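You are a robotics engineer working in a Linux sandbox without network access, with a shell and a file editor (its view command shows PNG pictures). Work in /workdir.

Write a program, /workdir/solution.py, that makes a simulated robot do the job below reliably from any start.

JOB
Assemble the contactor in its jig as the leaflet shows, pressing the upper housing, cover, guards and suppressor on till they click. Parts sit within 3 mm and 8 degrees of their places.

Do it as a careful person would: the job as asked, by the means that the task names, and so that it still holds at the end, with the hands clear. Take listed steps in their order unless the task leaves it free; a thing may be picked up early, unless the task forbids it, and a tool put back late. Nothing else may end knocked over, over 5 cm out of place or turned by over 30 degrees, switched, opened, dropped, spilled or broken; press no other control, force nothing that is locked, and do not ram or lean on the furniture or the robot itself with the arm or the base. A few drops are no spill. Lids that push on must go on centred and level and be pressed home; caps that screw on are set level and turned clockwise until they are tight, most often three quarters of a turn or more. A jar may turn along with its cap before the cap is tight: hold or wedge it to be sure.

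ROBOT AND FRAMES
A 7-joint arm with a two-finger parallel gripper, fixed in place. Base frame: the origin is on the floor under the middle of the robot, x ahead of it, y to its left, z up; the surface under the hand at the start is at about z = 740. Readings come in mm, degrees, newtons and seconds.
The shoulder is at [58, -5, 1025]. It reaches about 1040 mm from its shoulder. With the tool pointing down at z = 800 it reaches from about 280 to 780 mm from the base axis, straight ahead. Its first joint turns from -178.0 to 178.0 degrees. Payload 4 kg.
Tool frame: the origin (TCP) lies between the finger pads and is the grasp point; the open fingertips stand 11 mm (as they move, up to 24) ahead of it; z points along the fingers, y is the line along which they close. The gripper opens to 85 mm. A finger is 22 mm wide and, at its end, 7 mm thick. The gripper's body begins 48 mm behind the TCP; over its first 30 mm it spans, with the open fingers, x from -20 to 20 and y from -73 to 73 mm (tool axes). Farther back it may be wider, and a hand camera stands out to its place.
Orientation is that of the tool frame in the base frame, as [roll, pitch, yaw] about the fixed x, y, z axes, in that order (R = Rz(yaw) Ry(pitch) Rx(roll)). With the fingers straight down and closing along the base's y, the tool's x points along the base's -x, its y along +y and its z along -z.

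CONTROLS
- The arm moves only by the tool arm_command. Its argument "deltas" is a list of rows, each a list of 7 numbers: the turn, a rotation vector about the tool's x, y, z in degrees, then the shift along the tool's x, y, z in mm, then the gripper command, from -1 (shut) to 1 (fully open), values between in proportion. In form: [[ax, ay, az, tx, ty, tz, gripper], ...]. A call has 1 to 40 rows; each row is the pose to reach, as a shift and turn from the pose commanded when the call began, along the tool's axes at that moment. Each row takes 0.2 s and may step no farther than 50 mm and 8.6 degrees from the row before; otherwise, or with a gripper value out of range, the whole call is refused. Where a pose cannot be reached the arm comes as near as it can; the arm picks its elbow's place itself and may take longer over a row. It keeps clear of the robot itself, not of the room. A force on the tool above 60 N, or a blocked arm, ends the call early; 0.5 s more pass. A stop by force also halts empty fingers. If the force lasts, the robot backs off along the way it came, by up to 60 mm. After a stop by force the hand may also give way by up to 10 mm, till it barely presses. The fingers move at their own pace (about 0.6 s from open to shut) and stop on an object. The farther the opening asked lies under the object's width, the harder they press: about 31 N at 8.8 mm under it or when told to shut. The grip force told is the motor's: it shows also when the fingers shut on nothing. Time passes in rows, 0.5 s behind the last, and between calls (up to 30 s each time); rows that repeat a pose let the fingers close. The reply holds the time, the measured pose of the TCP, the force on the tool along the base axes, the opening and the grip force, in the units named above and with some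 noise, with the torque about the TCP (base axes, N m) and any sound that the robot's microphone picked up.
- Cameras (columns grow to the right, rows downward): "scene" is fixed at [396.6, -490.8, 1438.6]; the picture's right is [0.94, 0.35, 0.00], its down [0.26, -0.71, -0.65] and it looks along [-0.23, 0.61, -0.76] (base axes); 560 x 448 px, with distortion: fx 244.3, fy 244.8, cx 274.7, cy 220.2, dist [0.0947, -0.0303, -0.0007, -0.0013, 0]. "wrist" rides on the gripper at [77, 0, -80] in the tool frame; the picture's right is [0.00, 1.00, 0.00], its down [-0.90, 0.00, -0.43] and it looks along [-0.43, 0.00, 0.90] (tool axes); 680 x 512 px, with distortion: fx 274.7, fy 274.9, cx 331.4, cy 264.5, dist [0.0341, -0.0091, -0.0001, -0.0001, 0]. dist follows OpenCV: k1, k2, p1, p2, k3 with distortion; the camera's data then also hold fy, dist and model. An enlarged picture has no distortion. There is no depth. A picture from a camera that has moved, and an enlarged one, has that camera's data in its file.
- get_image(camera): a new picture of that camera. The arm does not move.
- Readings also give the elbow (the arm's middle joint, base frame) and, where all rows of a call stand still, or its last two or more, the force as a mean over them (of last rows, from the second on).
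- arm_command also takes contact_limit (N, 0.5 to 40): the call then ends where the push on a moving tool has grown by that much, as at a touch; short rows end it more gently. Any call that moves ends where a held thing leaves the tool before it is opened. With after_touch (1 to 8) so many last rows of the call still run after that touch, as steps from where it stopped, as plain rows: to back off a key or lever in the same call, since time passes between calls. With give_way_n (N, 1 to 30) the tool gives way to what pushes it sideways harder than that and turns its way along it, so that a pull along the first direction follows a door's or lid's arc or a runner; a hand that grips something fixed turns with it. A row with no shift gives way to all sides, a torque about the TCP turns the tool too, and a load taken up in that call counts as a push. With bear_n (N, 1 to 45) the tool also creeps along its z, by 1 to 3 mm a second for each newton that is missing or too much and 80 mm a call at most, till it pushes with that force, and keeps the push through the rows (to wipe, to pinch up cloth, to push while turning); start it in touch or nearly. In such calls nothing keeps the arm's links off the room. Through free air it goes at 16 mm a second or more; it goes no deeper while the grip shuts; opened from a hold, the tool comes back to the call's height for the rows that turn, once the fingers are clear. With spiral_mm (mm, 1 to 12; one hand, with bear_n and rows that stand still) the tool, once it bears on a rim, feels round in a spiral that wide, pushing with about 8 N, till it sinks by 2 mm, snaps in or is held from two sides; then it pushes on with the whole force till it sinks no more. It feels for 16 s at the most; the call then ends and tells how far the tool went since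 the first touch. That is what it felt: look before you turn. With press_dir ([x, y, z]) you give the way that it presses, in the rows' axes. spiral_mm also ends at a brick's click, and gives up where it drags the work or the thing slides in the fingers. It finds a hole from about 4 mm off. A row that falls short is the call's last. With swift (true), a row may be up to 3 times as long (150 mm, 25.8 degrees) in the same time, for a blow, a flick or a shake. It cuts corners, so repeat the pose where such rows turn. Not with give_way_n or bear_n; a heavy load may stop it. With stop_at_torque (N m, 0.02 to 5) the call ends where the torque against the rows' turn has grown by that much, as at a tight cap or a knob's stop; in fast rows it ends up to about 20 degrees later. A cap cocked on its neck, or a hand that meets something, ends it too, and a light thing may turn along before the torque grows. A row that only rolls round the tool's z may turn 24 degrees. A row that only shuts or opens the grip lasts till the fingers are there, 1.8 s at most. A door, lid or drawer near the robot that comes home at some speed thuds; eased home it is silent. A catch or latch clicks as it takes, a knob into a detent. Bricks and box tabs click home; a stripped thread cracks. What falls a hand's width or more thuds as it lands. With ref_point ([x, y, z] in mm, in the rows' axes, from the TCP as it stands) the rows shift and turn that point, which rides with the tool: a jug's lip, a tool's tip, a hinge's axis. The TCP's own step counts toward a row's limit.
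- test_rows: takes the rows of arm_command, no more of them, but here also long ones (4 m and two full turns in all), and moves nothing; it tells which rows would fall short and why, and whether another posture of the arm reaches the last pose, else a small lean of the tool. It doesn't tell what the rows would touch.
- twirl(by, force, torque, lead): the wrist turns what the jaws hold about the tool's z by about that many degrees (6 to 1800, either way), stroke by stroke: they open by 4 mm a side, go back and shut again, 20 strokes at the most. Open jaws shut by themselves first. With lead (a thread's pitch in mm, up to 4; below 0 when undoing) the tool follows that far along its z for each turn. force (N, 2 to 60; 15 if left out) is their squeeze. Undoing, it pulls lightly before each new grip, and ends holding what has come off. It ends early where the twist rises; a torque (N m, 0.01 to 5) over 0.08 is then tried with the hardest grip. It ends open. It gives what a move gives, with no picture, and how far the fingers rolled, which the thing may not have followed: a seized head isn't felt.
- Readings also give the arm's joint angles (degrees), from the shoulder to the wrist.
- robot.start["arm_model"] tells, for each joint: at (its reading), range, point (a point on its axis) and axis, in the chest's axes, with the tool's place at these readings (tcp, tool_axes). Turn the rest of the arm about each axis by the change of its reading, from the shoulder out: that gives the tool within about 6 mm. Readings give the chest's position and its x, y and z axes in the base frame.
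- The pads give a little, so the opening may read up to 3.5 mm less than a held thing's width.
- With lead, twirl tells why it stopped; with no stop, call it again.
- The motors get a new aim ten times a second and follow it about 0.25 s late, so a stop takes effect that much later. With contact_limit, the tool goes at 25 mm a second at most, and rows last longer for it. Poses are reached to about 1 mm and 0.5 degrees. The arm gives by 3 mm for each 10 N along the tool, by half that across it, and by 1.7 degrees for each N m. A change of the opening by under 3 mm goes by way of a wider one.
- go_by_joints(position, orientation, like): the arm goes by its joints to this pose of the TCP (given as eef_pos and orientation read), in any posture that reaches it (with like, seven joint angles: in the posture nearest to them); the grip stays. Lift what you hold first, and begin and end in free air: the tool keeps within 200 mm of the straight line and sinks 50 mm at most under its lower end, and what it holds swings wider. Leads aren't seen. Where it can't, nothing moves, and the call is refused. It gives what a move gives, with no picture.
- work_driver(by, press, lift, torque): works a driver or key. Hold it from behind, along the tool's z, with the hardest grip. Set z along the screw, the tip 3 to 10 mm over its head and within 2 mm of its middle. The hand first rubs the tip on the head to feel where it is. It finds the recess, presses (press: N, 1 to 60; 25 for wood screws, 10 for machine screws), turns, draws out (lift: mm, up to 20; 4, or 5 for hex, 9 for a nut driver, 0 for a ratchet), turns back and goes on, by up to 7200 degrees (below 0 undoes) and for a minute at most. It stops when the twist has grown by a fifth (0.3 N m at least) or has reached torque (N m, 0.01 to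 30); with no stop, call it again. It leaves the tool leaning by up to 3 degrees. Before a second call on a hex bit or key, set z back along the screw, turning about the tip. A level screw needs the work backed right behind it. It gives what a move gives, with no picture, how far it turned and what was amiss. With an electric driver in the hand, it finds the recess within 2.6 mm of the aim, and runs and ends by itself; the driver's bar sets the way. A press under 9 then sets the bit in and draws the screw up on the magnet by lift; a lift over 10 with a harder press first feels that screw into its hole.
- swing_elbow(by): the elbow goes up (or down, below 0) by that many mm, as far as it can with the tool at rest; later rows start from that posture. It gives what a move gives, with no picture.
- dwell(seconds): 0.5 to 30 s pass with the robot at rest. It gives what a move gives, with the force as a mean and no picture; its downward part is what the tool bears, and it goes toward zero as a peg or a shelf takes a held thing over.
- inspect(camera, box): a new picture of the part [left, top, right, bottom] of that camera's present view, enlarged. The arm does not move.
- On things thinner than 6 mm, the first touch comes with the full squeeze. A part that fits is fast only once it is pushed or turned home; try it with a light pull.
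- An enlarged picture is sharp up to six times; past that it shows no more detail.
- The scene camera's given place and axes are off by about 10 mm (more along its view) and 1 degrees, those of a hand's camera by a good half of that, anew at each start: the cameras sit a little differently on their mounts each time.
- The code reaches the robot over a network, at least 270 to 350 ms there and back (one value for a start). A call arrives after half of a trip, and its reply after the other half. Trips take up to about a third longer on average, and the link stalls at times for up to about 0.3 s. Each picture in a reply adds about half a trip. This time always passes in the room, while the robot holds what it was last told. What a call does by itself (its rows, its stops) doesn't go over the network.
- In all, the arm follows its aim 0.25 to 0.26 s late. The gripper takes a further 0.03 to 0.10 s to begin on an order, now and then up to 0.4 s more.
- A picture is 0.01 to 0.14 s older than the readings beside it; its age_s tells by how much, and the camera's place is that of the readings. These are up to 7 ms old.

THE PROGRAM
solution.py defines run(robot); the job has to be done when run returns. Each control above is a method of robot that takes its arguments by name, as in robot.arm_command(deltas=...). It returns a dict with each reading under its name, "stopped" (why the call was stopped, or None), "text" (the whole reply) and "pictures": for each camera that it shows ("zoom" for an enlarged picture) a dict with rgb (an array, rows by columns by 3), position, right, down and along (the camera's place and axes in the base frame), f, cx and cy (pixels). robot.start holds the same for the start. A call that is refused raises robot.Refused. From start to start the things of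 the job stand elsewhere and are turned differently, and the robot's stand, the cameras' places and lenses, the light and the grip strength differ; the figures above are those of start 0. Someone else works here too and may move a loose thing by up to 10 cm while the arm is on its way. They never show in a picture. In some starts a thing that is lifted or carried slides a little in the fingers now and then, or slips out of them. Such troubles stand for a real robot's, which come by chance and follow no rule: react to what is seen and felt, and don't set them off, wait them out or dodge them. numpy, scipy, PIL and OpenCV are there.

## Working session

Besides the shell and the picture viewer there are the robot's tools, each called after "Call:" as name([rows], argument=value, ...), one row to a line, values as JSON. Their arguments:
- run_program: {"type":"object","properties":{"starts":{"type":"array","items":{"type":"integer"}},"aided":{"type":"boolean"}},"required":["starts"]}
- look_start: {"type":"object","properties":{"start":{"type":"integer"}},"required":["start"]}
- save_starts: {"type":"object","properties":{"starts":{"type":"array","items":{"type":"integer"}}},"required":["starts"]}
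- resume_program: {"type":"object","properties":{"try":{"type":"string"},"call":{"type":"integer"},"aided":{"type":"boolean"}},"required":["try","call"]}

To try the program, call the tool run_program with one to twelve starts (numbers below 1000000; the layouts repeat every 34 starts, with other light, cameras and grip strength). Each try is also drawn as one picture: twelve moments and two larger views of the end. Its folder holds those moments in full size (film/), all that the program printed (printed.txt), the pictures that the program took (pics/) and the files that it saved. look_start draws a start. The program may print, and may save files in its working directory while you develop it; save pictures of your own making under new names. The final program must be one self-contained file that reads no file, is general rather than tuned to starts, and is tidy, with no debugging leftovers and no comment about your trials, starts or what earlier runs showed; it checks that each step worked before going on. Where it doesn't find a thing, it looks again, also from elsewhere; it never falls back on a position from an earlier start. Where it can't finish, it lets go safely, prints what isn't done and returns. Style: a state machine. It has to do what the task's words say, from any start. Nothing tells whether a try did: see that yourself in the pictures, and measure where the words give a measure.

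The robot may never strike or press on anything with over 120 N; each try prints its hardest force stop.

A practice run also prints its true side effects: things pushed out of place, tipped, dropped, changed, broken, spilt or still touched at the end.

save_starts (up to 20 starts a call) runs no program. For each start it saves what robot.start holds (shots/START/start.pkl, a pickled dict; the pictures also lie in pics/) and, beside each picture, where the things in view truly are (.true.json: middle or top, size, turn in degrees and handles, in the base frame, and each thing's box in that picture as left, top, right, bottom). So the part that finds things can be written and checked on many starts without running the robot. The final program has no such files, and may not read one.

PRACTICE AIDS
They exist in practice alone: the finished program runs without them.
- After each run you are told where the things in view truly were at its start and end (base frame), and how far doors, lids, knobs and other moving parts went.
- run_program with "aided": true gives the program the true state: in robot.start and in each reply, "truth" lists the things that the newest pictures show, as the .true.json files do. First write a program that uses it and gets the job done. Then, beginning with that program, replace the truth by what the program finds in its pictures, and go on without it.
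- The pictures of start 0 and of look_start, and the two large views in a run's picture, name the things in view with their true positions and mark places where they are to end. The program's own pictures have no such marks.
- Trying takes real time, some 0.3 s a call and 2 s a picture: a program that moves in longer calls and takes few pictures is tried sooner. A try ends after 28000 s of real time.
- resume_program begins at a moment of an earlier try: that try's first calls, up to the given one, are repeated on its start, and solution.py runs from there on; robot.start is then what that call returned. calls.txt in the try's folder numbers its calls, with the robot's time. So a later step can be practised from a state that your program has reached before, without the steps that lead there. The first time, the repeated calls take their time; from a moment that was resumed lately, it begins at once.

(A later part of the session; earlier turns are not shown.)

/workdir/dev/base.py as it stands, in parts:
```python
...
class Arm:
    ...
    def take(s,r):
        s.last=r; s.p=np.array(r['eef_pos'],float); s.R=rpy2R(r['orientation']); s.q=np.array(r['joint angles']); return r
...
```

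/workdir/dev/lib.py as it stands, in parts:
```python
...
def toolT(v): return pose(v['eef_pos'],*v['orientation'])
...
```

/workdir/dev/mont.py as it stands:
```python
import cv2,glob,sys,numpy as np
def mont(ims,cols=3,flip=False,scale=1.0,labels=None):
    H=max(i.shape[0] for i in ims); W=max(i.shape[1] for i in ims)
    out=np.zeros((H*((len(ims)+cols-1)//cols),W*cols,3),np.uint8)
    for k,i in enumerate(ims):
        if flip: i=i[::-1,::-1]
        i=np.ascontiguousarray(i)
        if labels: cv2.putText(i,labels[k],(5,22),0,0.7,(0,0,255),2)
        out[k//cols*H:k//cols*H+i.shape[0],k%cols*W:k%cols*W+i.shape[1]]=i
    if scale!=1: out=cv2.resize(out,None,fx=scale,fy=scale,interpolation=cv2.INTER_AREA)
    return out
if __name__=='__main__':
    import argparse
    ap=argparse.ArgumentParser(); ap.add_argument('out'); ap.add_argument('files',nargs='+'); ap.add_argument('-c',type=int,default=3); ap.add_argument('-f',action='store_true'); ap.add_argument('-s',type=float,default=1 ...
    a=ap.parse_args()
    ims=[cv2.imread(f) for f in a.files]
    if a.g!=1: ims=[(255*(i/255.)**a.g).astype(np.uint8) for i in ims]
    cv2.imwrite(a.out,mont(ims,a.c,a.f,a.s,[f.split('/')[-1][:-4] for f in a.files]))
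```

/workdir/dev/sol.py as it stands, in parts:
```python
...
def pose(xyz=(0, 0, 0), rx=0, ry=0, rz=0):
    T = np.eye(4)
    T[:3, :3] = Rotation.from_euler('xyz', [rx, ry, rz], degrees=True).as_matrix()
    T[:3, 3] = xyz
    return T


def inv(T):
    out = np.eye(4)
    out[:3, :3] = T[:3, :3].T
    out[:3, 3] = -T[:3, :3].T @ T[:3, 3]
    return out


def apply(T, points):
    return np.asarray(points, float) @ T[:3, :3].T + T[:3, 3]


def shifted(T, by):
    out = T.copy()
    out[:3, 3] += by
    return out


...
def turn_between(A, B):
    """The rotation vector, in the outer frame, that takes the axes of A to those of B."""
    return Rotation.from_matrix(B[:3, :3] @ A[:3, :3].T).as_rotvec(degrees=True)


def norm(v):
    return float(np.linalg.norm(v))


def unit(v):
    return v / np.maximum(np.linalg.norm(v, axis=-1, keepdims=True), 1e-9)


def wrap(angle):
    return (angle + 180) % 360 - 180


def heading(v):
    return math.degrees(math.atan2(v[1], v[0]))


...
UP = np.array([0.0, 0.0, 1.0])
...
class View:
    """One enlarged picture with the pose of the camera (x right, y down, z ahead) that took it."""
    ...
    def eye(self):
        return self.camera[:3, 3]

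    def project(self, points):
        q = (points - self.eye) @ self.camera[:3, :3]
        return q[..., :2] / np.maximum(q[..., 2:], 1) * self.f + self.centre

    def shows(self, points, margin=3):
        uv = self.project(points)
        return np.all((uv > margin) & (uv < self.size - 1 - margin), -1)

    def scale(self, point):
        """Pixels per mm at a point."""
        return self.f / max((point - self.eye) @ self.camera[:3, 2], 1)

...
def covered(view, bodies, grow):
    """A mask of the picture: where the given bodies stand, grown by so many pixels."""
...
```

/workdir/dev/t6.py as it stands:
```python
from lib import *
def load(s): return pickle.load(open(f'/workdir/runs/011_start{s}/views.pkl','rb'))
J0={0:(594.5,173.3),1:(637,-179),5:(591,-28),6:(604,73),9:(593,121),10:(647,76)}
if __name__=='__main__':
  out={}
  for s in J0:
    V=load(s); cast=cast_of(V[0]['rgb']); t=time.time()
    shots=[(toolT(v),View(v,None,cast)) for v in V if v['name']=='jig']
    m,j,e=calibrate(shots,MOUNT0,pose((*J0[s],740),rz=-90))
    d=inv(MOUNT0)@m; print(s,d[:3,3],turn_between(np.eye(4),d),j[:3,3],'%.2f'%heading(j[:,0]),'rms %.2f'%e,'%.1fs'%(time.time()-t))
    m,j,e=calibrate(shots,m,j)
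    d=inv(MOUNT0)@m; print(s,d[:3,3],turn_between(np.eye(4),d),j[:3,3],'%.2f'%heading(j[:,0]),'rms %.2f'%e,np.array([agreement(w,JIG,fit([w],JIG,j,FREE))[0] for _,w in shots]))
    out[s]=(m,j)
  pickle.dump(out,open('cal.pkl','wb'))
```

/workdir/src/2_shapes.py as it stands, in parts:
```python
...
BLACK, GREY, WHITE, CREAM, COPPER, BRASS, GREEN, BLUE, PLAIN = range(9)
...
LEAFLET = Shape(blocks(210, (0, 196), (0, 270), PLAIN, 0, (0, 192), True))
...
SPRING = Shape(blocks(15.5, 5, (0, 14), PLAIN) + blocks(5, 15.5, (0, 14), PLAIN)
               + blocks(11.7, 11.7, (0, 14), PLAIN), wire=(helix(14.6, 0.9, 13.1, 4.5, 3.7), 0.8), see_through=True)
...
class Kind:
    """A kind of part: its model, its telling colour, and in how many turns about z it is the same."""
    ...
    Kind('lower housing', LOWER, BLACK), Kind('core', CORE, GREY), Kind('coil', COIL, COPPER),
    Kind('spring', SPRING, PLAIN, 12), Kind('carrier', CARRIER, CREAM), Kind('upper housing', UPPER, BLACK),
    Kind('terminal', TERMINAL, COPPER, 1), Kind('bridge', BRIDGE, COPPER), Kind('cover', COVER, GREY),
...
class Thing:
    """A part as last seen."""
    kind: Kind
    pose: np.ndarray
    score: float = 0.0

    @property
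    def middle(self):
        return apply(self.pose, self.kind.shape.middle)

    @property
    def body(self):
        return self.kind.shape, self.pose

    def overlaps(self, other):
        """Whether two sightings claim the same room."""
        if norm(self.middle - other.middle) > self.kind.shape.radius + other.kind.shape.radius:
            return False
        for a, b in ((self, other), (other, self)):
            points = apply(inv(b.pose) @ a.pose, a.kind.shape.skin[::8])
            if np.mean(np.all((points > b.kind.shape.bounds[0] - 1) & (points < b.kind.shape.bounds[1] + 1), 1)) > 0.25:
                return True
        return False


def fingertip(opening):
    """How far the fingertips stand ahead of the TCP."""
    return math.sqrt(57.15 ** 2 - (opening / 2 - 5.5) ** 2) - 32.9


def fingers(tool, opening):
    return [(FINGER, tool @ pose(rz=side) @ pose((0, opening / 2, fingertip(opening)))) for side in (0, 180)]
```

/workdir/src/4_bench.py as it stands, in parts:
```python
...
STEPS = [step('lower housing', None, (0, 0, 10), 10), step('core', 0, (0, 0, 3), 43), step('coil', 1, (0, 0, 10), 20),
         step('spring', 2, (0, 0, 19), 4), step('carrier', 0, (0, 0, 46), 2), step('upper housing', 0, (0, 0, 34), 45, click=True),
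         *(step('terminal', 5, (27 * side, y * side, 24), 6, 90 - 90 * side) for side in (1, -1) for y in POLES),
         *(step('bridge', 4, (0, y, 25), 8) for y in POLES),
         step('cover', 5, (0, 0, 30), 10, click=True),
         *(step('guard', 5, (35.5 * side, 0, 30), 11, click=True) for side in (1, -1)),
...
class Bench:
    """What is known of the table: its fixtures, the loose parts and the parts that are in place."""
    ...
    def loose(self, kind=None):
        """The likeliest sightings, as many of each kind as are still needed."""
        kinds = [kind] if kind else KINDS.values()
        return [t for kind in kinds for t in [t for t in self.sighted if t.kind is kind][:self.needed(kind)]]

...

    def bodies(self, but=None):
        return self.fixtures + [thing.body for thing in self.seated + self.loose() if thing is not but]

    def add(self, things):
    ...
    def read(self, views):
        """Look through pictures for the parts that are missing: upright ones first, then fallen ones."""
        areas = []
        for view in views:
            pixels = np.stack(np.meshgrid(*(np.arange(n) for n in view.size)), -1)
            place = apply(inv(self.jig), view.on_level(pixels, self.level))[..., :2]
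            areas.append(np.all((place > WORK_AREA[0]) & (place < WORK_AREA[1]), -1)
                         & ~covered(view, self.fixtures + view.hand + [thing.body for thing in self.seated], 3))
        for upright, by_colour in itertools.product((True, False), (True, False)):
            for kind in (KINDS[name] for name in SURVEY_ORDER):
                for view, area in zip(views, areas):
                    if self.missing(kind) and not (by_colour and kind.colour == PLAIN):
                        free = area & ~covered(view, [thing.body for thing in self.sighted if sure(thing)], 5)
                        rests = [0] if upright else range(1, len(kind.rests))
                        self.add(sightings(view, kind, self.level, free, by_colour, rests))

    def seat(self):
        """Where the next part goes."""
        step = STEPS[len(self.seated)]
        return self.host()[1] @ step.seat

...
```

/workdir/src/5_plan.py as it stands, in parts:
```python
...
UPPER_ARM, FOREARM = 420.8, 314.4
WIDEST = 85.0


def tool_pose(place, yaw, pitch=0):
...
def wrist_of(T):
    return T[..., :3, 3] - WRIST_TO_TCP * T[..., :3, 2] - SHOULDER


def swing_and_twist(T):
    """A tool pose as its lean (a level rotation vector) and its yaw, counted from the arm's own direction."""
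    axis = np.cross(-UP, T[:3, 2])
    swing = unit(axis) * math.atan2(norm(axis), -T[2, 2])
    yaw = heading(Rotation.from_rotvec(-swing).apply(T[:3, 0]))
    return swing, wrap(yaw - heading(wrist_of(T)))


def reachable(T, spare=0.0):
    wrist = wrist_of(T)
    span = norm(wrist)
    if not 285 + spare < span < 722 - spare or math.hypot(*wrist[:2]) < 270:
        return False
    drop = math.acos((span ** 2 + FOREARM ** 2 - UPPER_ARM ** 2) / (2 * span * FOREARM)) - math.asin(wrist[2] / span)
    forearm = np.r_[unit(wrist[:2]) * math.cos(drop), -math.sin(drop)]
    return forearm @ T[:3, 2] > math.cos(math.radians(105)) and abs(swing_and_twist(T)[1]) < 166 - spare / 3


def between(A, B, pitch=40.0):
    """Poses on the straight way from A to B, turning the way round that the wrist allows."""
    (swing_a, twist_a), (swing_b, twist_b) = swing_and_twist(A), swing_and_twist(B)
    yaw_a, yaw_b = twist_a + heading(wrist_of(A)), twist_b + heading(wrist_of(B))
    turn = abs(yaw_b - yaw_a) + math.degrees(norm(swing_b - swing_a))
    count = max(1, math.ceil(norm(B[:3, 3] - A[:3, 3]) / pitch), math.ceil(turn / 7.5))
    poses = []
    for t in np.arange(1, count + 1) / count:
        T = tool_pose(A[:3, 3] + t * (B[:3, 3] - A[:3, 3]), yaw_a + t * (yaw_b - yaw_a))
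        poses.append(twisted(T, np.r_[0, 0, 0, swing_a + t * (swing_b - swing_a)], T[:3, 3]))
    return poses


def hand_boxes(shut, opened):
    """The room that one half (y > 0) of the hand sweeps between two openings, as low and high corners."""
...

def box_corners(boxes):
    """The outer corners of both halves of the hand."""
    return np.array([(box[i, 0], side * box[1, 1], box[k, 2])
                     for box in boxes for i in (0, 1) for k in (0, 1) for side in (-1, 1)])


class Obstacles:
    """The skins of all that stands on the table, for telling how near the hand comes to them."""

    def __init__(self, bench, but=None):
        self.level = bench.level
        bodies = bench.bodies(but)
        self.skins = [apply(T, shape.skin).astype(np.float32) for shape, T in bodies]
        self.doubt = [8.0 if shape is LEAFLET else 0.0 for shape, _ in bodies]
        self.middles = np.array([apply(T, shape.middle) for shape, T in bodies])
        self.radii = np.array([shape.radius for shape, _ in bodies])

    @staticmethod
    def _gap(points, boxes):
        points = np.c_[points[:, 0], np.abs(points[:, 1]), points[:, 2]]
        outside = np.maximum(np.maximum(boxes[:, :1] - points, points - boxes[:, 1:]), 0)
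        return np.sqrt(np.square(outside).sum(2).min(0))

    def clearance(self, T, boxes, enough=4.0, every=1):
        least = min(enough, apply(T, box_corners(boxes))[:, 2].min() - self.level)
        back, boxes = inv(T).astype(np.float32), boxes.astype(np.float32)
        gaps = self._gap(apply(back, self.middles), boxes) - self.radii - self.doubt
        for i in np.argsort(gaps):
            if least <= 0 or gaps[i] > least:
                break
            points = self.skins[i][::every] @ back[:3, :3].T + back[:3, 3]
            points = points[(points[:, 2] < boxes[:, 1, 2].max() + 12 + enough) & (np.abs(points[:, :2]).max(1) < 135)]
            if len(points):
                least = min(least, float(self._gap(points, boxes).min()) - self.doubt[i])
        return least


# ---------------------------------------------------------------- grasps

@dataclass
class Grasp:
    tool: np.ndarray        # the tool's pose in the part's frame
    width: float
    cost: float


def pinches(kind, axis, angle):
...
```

View /workdir/pics/m1.png

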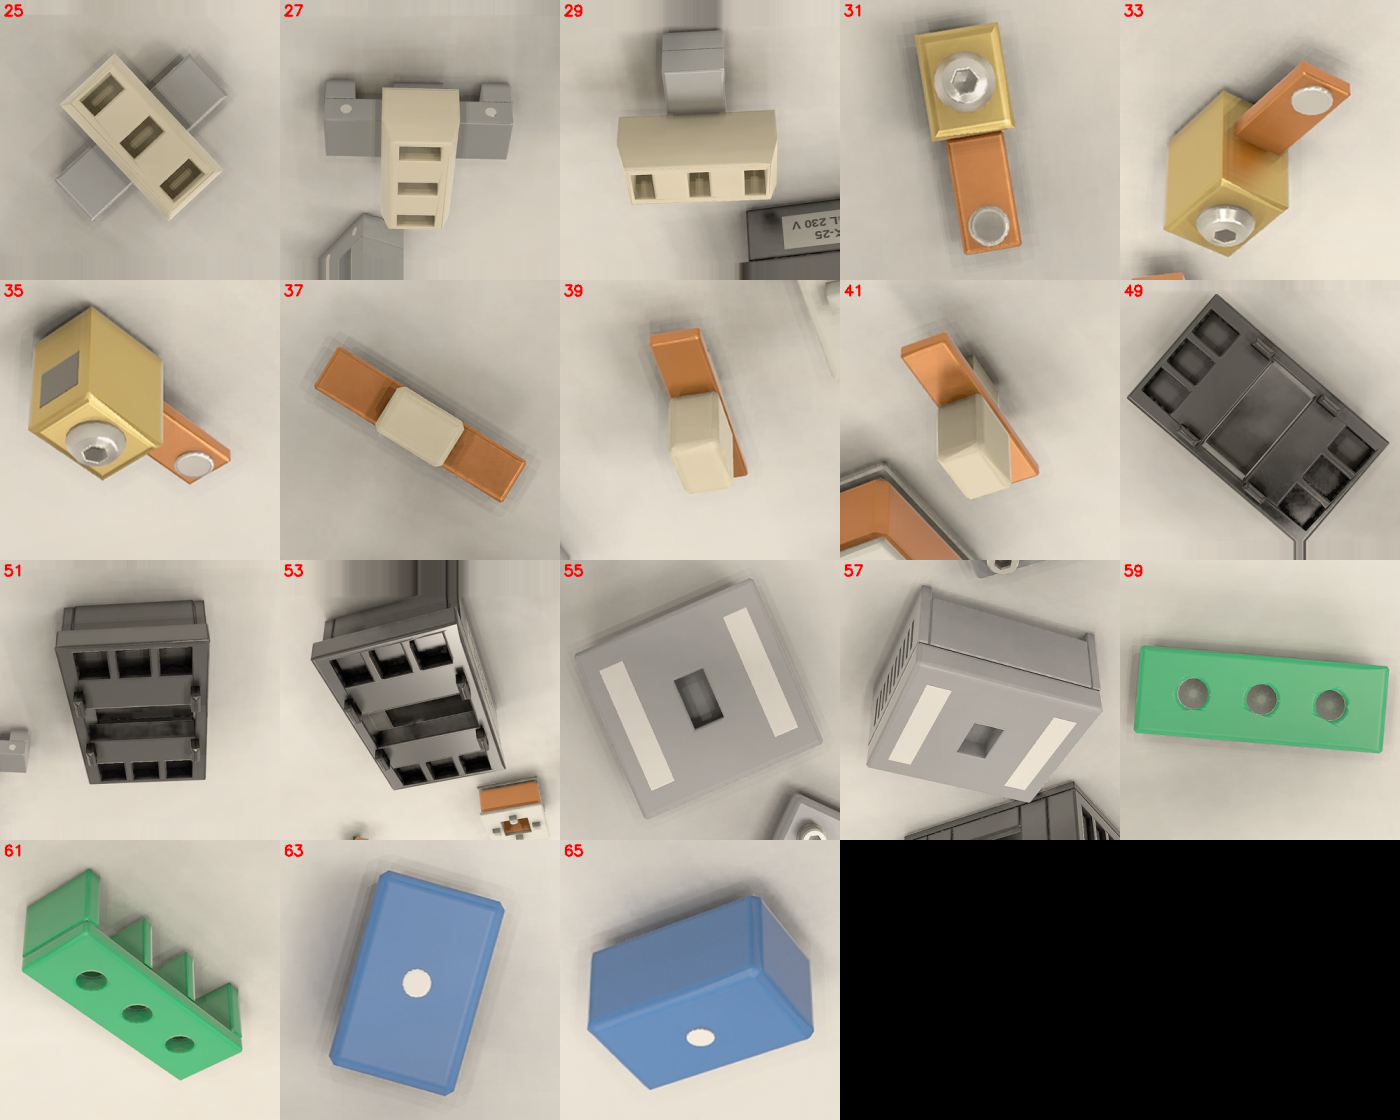

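```bash
cd /workdir/dev && cat > t11.py <<'E'
from t6 import *
import json
cal=pickle.load(open('cal.pkl','rb')); ims=[];labs=[]
for s in J0:
    V=load(s); m,j=cal[s]
    tr=json.load(open(f'/workdir/shots/{s}/pics/000_scene.true.json'))['things']
    q=[q for q in tr if q['name']=='upper housing'][0]; T=pose((*q['centre'][:2],740),rz=q['yaw'])
    for v in V:
        if v['name'] in('scene',): continue
        w=View(v,toolT(v)@m,np.ones(3)); c=apply(T,UPPER.middle); e=apply(inv(T),w.eye)
        if w.shows(c,30) and abs(e[1])>130:
            u,vv=w.project(c); h=60*w.scale(c)
            ims.append(cv2.resize(cv2.getRectSubPix(np.ascontiguousarray(w.rgb[...,::-1]),(int(2*h),int(2*h)),(float(u),float(vv))),(200,200))); labs.append('%d %+d'%(s,e[1]))
cv2.imwrite('/workdir/pics/m.png',mont(ims,6,labels=labs))
E
python t11.py; cat ../shots/0/pics/000_scene.true.json | tail -c 900; ls ../shots/0 ../shots/0/pics
```

```text
0, "tilt": 0, "foot_top_z": [740.0, 757.0], "box": [360, 312, 371, 322]}, {"name": "contact bridge", "centre": [502.0, 196.0, 751.0], "size": [36.0, 8.0, 22.0], "yaw": 82.0, "tilt": 0, "foot_top_z": [740.0, 762.0]}, {"name": "contact bridge", "centre": [352.0, 161.0, 751.0], "size": [36.0, 8.0, 22.0], "yaw": 45.0, "tilt": 0, "foot_top_z": [740.0, 762.0], "box": [317, 209, 327, 214]}, {"name": "contact bridge", "centre": [666.0, 134.0, 744.0], "size": [36.0, 8.0, 22.0], "yaw": 102.0, "tilt": 90, "foot_top_z": [740.0, 748.0], "box": [407, 239, 415, 249]}, {"name": "upper housing", "centre": [447.0, 288.0, 758.0], "size": [90.0, 54.0, 36.0], "yaw": 86.0, "tilt": 0, "foot_top_z": [740.0, 776.0], "box": [343, 184, 363, 206]}, {"name": "arc cover", "centre": [659.0, 279.0, 755.0], "size": [50.0, 54.0, 30.0], "yaw": -132.0, "tilt": 0, "foot_top_z": [740.0, 770.0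], "box": [399, 202, 423, 221]}]}../shots/0:
pics
start.pkl

../shots/0/pics:
000_scene.json
000_scene.png
000_scene.true.json
000_wrist.json
000_wrist.png
000_wrist.true.json
```

View /workdir/pics/m.png

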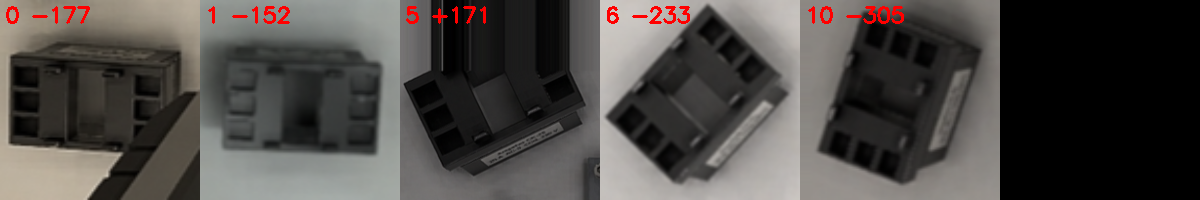

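```bash
cd /workdir && python - <<'E'
import re
p='src/5_plan.py'; s=open(p).read()
a=s.index('def swing_and_twist'); b=s.index('def reachable')
s=s[:a]+'''def yaw_of(T):
    return math.degrees(math.atan2(T[1, 0] + T[0, 1], T[0, 0] - T[1, 1]))


def twist_of(T):
    """The yaw of a tool pose, counted from the arm's own direction."""
    return wrap(yaw_of(T) - heading(wrist_of(T)))


def swing_of(T):
    """The lean of a tool pose, as a level rotation vector."""
    axis = np.array([T[1, 2], -T[0, 2], 0])
    return unit(axis) * math.atan2(norm(axis), -T[2, 2])


'''+s[b:]
s=s.replace('abs(swing_and_twist(T)[1]) < 166','abs(twist_of(T)) < 166')
s=s.replace('''    (swing_a, twist_a), (swing_b, twist_b) = swing_and_twist(A), swing_and_twist(B)
    yaw_a, yaw_b = twist_a + heading(wrist_of(A)), twist_b + heading(wrist_of(B))
''','''    swing_a, swing_b = swing_of(A), swing_of(B)
    yaw_a, yaw_b = twist_of(A) + heading(wrist_of(A)), twist_of(B) + heading(wrist_of(B))
''')
a=s.index('class Obstacles'); 
s=s[:a]+'''class Obstacles:
    """The skins of things on the table, for telling how near the hand comes to them."""

    def __init__(self, bodies, level):
        self.level = level
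        self.skins = [apply(T, shape.skin).astype(np.float32) for shape, T in bodies]
        self.doubt = [8.0 if shape is LEAFLET else 0.0 for shape, _ in bodies]
        self.middles = np.array([apply(T, shape.middle) for shape, T in bodies])
        self.radii = np.array([shape.radius for shape, _ in bodies])

    @staticmethod
    def _gaps(points, boxes):
        points = np.array([points[:, 0], np.abs(points[:, 1]), points[:, 2]])
        outside = np.maximum(np.maximum(boxes[:, 0, :, None] - points, points - boxes[:, 1, :, None]), 0)
        return np.sqrt(np.square(outside).sum(1).min(0))

    def clearance(self, T, boxes, enough=4.0, every=1):
        """The least distance from the boxes of the hand to the table or a thing; no more than enough."""
        least = min(enough, apply(T, box_corners(boxes))[:, 2].min() - self.level)
        back, boxes = inv(T).astype(np.float32), boxes.astype(np.float32)
        gaps = self._gaps(apply(back, self.middles), boxes) - self.radii - self.doubt
        for i in np.argsort(gaps):
            if least <= 0 or gaps[i] > least:
                break
            points = self.skins[i][::every] @ back[:3, :3].T + back[:3, 3]
            points = points[points[:, 2] < boxes[:, 1, 2].max() + self.doubt[i] + least]
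            if len(points):
                least = min(least, float(self._gaps(points, boxes).min()) - self.doubt[i])
        return least


def route(start, goal, obstacles, boxes):
    """Poses from start to goal: up, across at the lowest height that is free, and down again."""
    def raised(T, floor):
        T = shifted(T, max(0, floor - apply(T, box_corners(boxes))[:, 2].min()) * UP)
        wrist = wrist_of(T)
        excess = math.hypot(*wrist[:2]) - math.sqrt(max(720 ** 2 - wrist[2] ** 2, 0))
        return shifted(T, np.r_[-unit(wrist[:2]) * max(excess, 0), 0])

    short = norm(goal[:2, 3] - start[:2, 3]) < 25 and norm(turn_between(start, goal)) < 15
    for height in ([0] if short else []) + list(range(SAFE_HEIGHT, 330, 15)):
        first, last = raised(start, obstacles.level + height), raised(goal, obstacles.level + height)
        margin = 10 if height else 4
        if all(obstacles.clearance(T, boxes, margin, 3) >= margin for T in [first] + between(first, last, 20)):
            break
    legs = [(a, b) for a, b in ((start, first), (first, last), (last, goal)) if not np.allclose(a, b, atol=0.01)]
    return [T for a, b in legs for T in between(a, b)] or [goal]


# ---------------------------------------------------------------- grasps and plans

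@dataclass(eq=False)
class Grasp:
    tool: np.ndarray        # the tool's pose in the part's frame
    width: float
    cost: float


def pinches(kind, axis, angle, most):
    """The best ways to pinch a part along one of its axes, coming from one direction round that axis."""
    u, v = (k for k in range(3) if k != axis)
    stride = 2 if kind.shape.radius > 40 else 1
    filled = np.moveaxis(kind.filled, axis, 2)[::stride, ::stride]
    iu, iv = np.nonzero(filled.any(2))
    high = np.where(filled[iu, iv], kind.axes[axis] + 0.5, -99).max(1)
    low = np.where(filled[iu, iv], kind.axes[axis] - 0.5, 99).min(1)
    ahead, closing, cells = np.zeros(3), np.eye(3)[axis], np.zeros((len(iu), 3))
    ahead[[u, v]] = math.sin(math.radians(angle)), -math.cos(math.radians(angle))
    cells[:, u], cells[:, v] = kind.axes[u][iu * stride], kind.axes[v][iv * stride]
    side = np.cross(closing, ahead)
    depth, offset = cells @ ahead, (cells - kind.centre) @ side
    moments = np.c_[np.ones(len(depth)), depth, offset, depth ** 2, offset ** 2]
    found = []
    for middle in np.arange(-12, 13) * 1.25 * stride:
        near, beside, under = (np.abs(offset - middle) < half for half in (20, 12.5, 10.5))
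        if not under.any():
            continue
        tips = np.arange(depth[beside].min() + 2.5, min(depth[beside].max() + 3, depth[near].min() + 30), stride)
        swept = beside & (depth < tips[:, None] + 1.2)
        outer, inner = np.where(swept, high, -99).max(1), np.where(swept, low, 99).min(1)
        sums = (under & (depth < tips[:, None]) & (high > outer[:, None] - 1.1) & (low < inner[:, None] + 1.1)) @ moments
        area, mean = sums[:, 0] * stride ** 2, sums[:, 1:] / np.maximum(sums[:, :1], 1)
        tall, broad = np.sqrt(12 * np.abs(mean[:, 2:] - mean[:, :2] ** 2) + 1).T
        cost = (12 / np.minimum(tall, 12) + 12 / np.minimum(broad, 14) + 30 / np.clip(area, 1, 120)
                + 0.1 * np.abs(mean[:, 1]) + 0.05 * np.abs(mean[:, 1] - middle) + 0.01 * (tips - tips[:1])
                + 0.15 * np.maximum(0, tips - mean[:, 0] - 8))
        found += [row for row in zip(cost, area, [middle] * len(tips), tips, inner, outer)
                  if row[1] >= 14 and 4 < row[5] - row[4] < 70]
    grasps = []
    for cost, _, middle, tip, a, b in sorted(found)[:most]:
        T = np.eye(4)
        T[:3] = np.c_[side, closing, ahead,
                      closing * (a + b) / 2 + side * (kind.centre @ side + middle) + ahead * (tip - fingertip(b - a))]
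        grasps += [Grasp(T, b - a, cost), Grasp(T * [-1, -1, 1, 1], b - a, cost)]
    return grasps


class Grasps:
    """The grasps of a kind of part: those from above, or those from all round."""

    def __init__(self, kind, all_round):
        ways = (itertools.product(range(3), range(0, 360, 10), [40]) if all_round
                else itertools.product(range(2), (-20, -10, 0, 10, 20), [220]))
        self.all = [grasp for way in ways for grasp in pinches(kind, *way)]
        if kind.shape.see_through and not all_round:
            self.all += [Grasp(pose(rz=a) @ g.tool, g.width, g.cost) for a in (30, 60) for g in self.all[::2]]
        self.tools = np.array([g.tool for g in self.all])
        self.costs = np.array([g.cost for g in self.all])
        corners = {w: box_corners(hand_boxes(w, w + 12)) for w in {g.width for g in self.all}}
        self.corners = np.array([apply(g.tool, corners[g.width]) for g in self.all], np.float32)

    def leans(self, T):
        return np.degrees(np.arccos(np.clip(-self.tools[:, :3, 2] @ T[2, :3], -1, 1)))

    def above_table(self, T, level):
        """Which grasps keep the hand off the table, and not too slanted, with the part in the pose T."""
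        return ((self.corners @ T[2, :3].astype(np.float32)).min(1) + T[2, 3] > level + 1.9) & (self.leans(T) < 56)


grasps_of = functools.cache(Grasps)


@dataclass
class Plan:
    """How to move a part from where it lies to a goal: its seat, or a place on the table."""
    grasp: Grasp
    opening: float          # of the fingers as they come down
    goal: np.ndarray
    final: bool
    cost: float
    gap: float = 0.0        # how far above the seat the fingers have to let go


RELEASE = 6.0               # by how much the fingers open to let a part go in its seat
STANDOFF = 45.0             # from how far the hand comes straight at a part


def backed(T, by):
    return T @ pose((0, 0, -by))


class Planner:
    """Finds the cheapest way to get a loose part nearer to the seat that is next."""

    def __init__(self, bench):
        self.bench, self.step, self.kind = bench, bench.step, bench.step.kind
        self.assembly = Obstacles(bench.fixed(), bench.level)
        self.seats = [bench.seat() @ twin for twin in self.kind.twins]
        self._seating = functools.cache(self._seating)
        self.obstacles = None

    def plan(self, thing):
        self.obstacles = Obstacles(self.bench.bodies(but=thing), self.bench.level)
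        return self._direct(thing.pose) or self._detour(thing)

    def _taking(self, grasp, T):
        """The cost and the opening for a grasp of the part in the pose T on the table; None if it is barred."""
        tool = T @ grasp.tool
        if reachable(tool) and reachable(backed(tool, STANDOFF)) and reachable(shifted(tool, STANDOFF * UP)):
            for extra, play in ((0, 14), (0.7, 9), (2, 6)):
                opening = min(grasp.width + play, WIDEST)
                room = self.obstacles.clearance(tool, hand_boxes(grasp.width, opening))
                if room > 1.3:
                    return extra + 0.3 * max(0, 3 - room) + (twist_of(tool) / 170) ** 4, opening
        return None

    def _seating(self, grasp):
        """The cost, goal and gap for putting the part into its seat with a grasp; None if it is barred."""
        boxes, options = hand_boxes(grasp.width, grasp.width + RELEASE), []
        for goal in self.seats:
            tool = goal @ grasp.tool
            if tool[2, 2] < -0.9 and reachable(tool) and reachable(shifted(tool, 70 * UP)):
                for gap in (0, 1.5, 3) if self.step.entry > 5 and not self.step.click else (0,):
                    room = self.assembly.clearance(shifted(tool, gap * UP), boxes)
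                    if room > 0.9:
                        options.append(((twist_of(tool) / 150) ** 2 + 0.6 * gap + 1.2 * max(0, 2.5 - room), goal, gap))
                    if room > 2.5:
                        break
        return min(options, key=lambda option: option[0], default=None)

    def _direct(self, T):
        """The plan that takes the part from the pose T straight to its seat."""
        grasps, best = grasps_of(self.kind, False), None
        costs = grasps.costs + 0.12 * grasps.leans(np.eye(4)) + 0.02 * grasps.leans(T)
        for i in sorted(np.flatnonzero(grasps.above_table(T, self.bench.level)), key=costs.item):
            if best and costs[i] >= best.cost - 0.15:
                break
            seating = reachable(T @ grasps.tools[i]) and self._seating(grasps.all[i])
            if seating and (best is None or costs[i] + seating[0] < best.cost):
                taking = self._taking(grasps.all[i], T)
                if taking and (best is None or costs[i] + seating[0] + taking[0] < best.cost):
                    best = Plan(grasps.all[i], taking[1], seating[1], True, costs[i] + seating[0] + taking[0], seating[2])
        return best

    def _stages(self, grasps):
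        """The rests, sorted by the number of further turns that it takes to get the part upright from them."""
        fits = [[grasps.above_table(rest @ twin, 0) for twin in self.kind.twins[:2]] for rest in self.kind.rests]
        order = [0]
        for done in order:
            order += [i for i in range(len(fits)) if i not in order and any((fits[i][0] & f).any() for f in fits[done])]
        return order

    def _detour(self, thing):
        """The plan that sets the part down where, and so that, it is easier to take."""
        grasps, T = grasps_of(self.kind, True), thing.pose
        clearings, here = self.bench.clearings(thing), grasps.above_table(T, self.bench.level)
        for rest in self._stages(grasps):
            options, best = [], None
            for twin in self.kind.twins[:1] if rest == 0 else self.kind.twins[:2]:
                lie = self.kind.rests[rest] @ twin
                costs = grasps.costs + (grasps.leans(T) / 35) ** 2 + (grasps.leans(lie) / 35) ** 2
                options += [(costs[i], grasps.all[i], lie) for i in np.flatnonzero(here & grasps.above_table(lie, 0))]
            for cost, grasp, lie in sorted(options, key=lambda option: option[0]):
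                if best and cost >= best.cost - 0.5:
                    break
                taking = self._taking(grasp, T)
                if taking and (best is None or cost + taking[0] < best.cost - 0.3):
                    goal = self._putting(grasp, lie, clearings, rest == 0)
                    if goal is not None:
                        best = Plan(grasp, taking[1], goal, False, cost + taking[0])
            if best:
                return best
        return None

    def _putting(self, grasp, lie, clearings, upright):
        """A pose on the table in which the part can be set down and, if upright, taken on to its seat."""
        for place in clearings:
            goals = [pose(place, rz=yaw) @ lie for yaw in range(0, 360, 30)]
            for goal in sorted(goals, key=lambda goal: abs(twist_of(goal @ grasp.tool))):
                tool = goal @ grasp.tool
                if (reachable(tool, 15) and reachable(backed(tool, STANDOFF), 15)
                        and self.obstacles.clearance(tool, hand_boxes(grasp.width, grasp.width + 20), 1.3) >= 1.3
                        and (not upright or self._direct(goal))):
                    return goal
        return None
'''
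s=s.replace('WIDEST = 85.0\n','WIDEST = 85.0\nSAFE_HEIGHT = 58            # above the table: clear of every loose part\n')
s=s.replace('''def box_corners(boxes):
    """The outer corners of both halves of the hand."""
    return np.array([(box[i, 0], side * box[1, 1], box[k, 2])
                     for box in boxes for i in (0, 1) for k in (0, 1) for side in (-1, 1)])''','''def box_corners(boxes):
    """The outer corners of both halves of the hand."""
    return np.stack([boxes[:, [0, 0, 1, 1] * 2, 0], boxes[:, [1] * 8, 1] * ([1] * 4 + [-1] * 4),
                     boxes[:, [0, 1] * 4, 2]], -1).reshape(-1, 3)''')
open(p,'w').write(s)

p='src/4_bench.py'; s=open(p).read()
s=s.replace("step('carrier', 0, (0, 0, 46), 2)","step('carrier', 0, (0, 0, 38), 8)")
s=s.replace('''    def bodies(self, but=None):
        return self.fixtures + [thing.body for thing in self.seated + self.loose() if thing is not but]
''','''    def fixed(self):
        return self.fixtures + [thing.body for thing in self.seated]

    def bodies(self, but=None):
        return self.fixed() + [thing.body for thing in self.loose() if thing is not but]
''')
s=s.replace("covered(view, self.fixtures + view.hand + [thing.body for thing in self.seated], 3)","covered(view, self.fixed() + view.hand, 3)")
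a=s.index('    def seat(self)')
s=s[:a]+'''    @property
    def step(self):
        return STEPS[len(self.seated)]

    def host(self):
        return self.fixtures[0] if self.step.host is None else self.seated[self.step.host].body

    def seat(self):
        """Where the next part goes."""
        return self.host()[1] @ self.step.seat

    def top(self):
        """The height of the assembly."""
        return max(apply(T, shape.bounds)[:, 2].max() for shape, T in [self.fixtures[0]] + [t.body for t in self.seated])

    def clearings(self, thing):
        """The three roomiest places on the table that lie handy to the arm."""
        skins = np.concatenate([apply(T, shape.skin[::25])[:, :2] for shape, T in self.bodies(but=thing)])
        places = [apply(self.jig, (x, y, 0)) for x in range(-280, 281, 20) for y in range(-220, 101, 20)]
        merits = [min(np.linalg.norm(skins - p[:2], axis=1).min(), 80 + thing.kind.shape.radius)
                  - 0.25 * abs(norm(p[:2]) - 510) - 0.03 * norm(p - thing.middle) for p in places]
        chosen = []
        for i in np.argsort(merits)[::-1]:
            if all(norm(places[i] - other) > 90 for other in chosen):
                chosen.append(places[i])
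        return chosen[:3]
'''
open(p,'w').write(s)
p='src/2_shapes.py'; s=open(p).read()
s=s.replace("Kind('spring', SPRING, PLAIN, 12)","Kind('spring', SPRING, PLAIN, 12)")
open(p,'w').write(s)
E
cd dev && cat > t10.py <<'E'
from lib import *
def desc(g):
    T=g.tool; tip=apply(T,(0,0,fingertip(g.width)))
    return 'close %s w%.0f ahead %s cam %s tip %s c%.1f'%('xyz'[np.abs(T[:3,1]).argmax()],g.width,T[:3,2],np.round(T[:3,0]).astype(int),tip,g.cost)
if __name__=='__main__':
  b=Bench(pose((595,173,740),rz=-90))
  for st in STEPS:
    t=time.time(); G=grasps_of(st.kind,False); t1=time.time()-t
    th=Thing(st.kind,pose((480,50,740),rz=20),.8); b.sighted=[th]
    t=time.time(); p=Planner(b).plan(th)
    print(st.kind.name,len(G.all),'%.1f %.1fs'%(t1,time.time()-t),p and (desc(p.grasp),p.final,'gap',p.gap,'cost %.1f'%p.cost,'tcp in jig',apply(inv(b.jig)@p.goal@p.grasp.tool,(0,0,0))))
    b.seated.append(Thing(st.kind,b.seat()))
E
python t10.py
```

```text
lower housing 3222 0.3 0.0s ('close x w68 ahead [ 0.  0. -1.] cam [ 0 -1  0] tip [ 0.  0. 34.] c2.3', True, 'gap', 0, 'cost 2.3', 'tcp in jig', array([ 0.  ,  0.  , 60.64]))
core 4400 0.4 0.6s ('close y w16 ahead [ 0.  0. -1.] cam [1 0 0] tip [ 0.  0. 17.] c2.2', True, 'gap', 0, 'cost 2.4', 'tcp in jig', array([ 0. ,  0. , 54.2]))
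coil 4400 0.4 0.3s ('close y w38 ahead [ 0.  0. -1.] cam [1 0 0] tip [0. 0. 7.] c2.2', True, 'gap', 0, 'cost 2.5', 'tcp in jig', array([ 0.  ,  0.  , 52.63]))
spring 8800 0.7 8.0s ('close y w31 ahead [ 0.  0. -1.] cam [1 0 0] tip [0. 0. 5.] c3.1', True, 'gap', 0, 'cost 3.4', 'tcp in jig', array([ 0.  ,  0.  , 70.37]))
carrier 4400 0.4 0.0s ('close x w20 ahead [ 0.  0. -1.] cam [ 0 -1  0] tip [ 0.  0. 18.] c2.2', True, 'gap', 0, 'cost 2.3', 'tcp in jig', array([ 0.  ,  0.  , 90.07]))
upper housing 2308 0.2 0.0s ('close y w54 ahead [ 0.  0. -1.] cam [1 0 0] tip [ 0.  0. 18.] c2.3', True, 'gap', 0, 'cost 2.5', 'tcp in jig', array([ 0.  ,  0.  , 82.05]))
terminal 4400 0.3 0.7s ('close y w11 ahead [ 0.  0. -1.] cam [1 0 0] tip [8.78 0.   9.  ] c2.9', True, 'gap', 0, 'cost 3.4', 'tcp in jig', array([ 35.78, -15.  , 101.25]))
terminal 4400 0.0 1.0s ('close x w14 ahead [ 0.  0. -1.] cam [0 1 0] tip [ 8.  5. 10.] c3.5', True, 'gap', 0, 'cost 3.6', 'tcp in jig', array([ 35.  ,   5.  , 102.23]))
terminal 4400 0.0 4.9s ('close x w14 ahead [ 0.  0. -1.] cam [0 1 0] tip [ 8.  5. 13.] c5.0', True, 'gap', 1.5, 'cost 6.1', 'tcp in jig', array([ 35.  ,  20.  , 105.23]))
terminal 4400 0.0 0.5s ('close y w11 ahead [ 0.  0. -1.] cam [1 0 0] tip [8.78 0.   9.  ] c2.9', True, 'gap', 0, 'cost 3.1', 'tcp in jig', array([-35.78,  15.  , 101.25]))
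terminal 4400 0.0 0.7s ('close x w14 ahead [ 0.  0. -1.] cam [ 0 -1  0] tip [ 8.  5. 10.] c3.5', True, 'gap', 0, 'cost 3.5', 'tcp in jig', array([-35.  ,  -5.  , 102.23]))
terminal 4400 0.0 4.6s ('close x w14 ahead [ 0.  0. -1.] cam [ 0 -1  0] tip [ 8.  5. 13.] c5.0', True, 'gap', 1.5, 'cost 6.0', 'tcp in jig', array([-35.  , -20.  , 105.23]))
bridge 4400 0.3 0.5s ('close y w8 ahead [ 0.  0. -1.] cam [1 0 0] tip [ 0.  0. 11.] c2.4', True, 'gap', 0, 'cost 2.6', 'tcp in jig', array([  0.  , -15.  , 108.23]))
bridge 4400 0.0 2.4s ('close x w12 ahead [ 0.  0. -1.] cam [ 0 -1  0] tip [ 0.  -2.5 11. ] c3.1', True, 'gap', 0, 'cost 3.2', 'tcp in jig', array([  0.  ,   2.5 , 108.25]))
bridge 4400 0.0 2.6s ('close x w12 ahead [ 0.  0. -1.] cam [ 0 -1  0] tip [ 0.  -2.5 11. ] c3.1', True, 'gap', 0, 'cost 3.2', 'tcp in jig', array([  0.  ,  17.5 , 108.25]))
cover 4400 0.5 0.0s ('close x w50 ahead [ 0.  0. -1.] cam [ 0 -1  0] tip [ 0.  0. 18.] c2.2', True, 'gap', 0, 'cost 2.3', 'tcp in jig', array([  0.  ,   0.  , 112.82]))
guard 4400 0.4 0.7s ('close y w54 ahead [ 0.  0. -1.] cam [1 0 0] tip [-3.75  0.    7.  ] c2.5', True, 'gap', 0, 'cost 2.7', 'tcp in jig', array([ 39.25,  -0.  , 101.05]))
guard 4400 0.0 0.6s ('close y w54 ahead [ 0.  0. -1.] cam [1 0 0] tip [3.75 0.   7.  ] c2.5', True, 'gap', 0, 'cost 2.7', 'tcp in jig', array([-39.25,   0.  , 101.05]))
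suppressor 4400 0.4 0.0s ('close x w28 ahead [ 0.  0. -1.] cam [ 0 -1  0] tip [0. 0. 8.] c2.2', True, 'gap', 0, 'cost 2.3', 'tcp in jig', array([  0.  ,   0.  , 130.61]))
```

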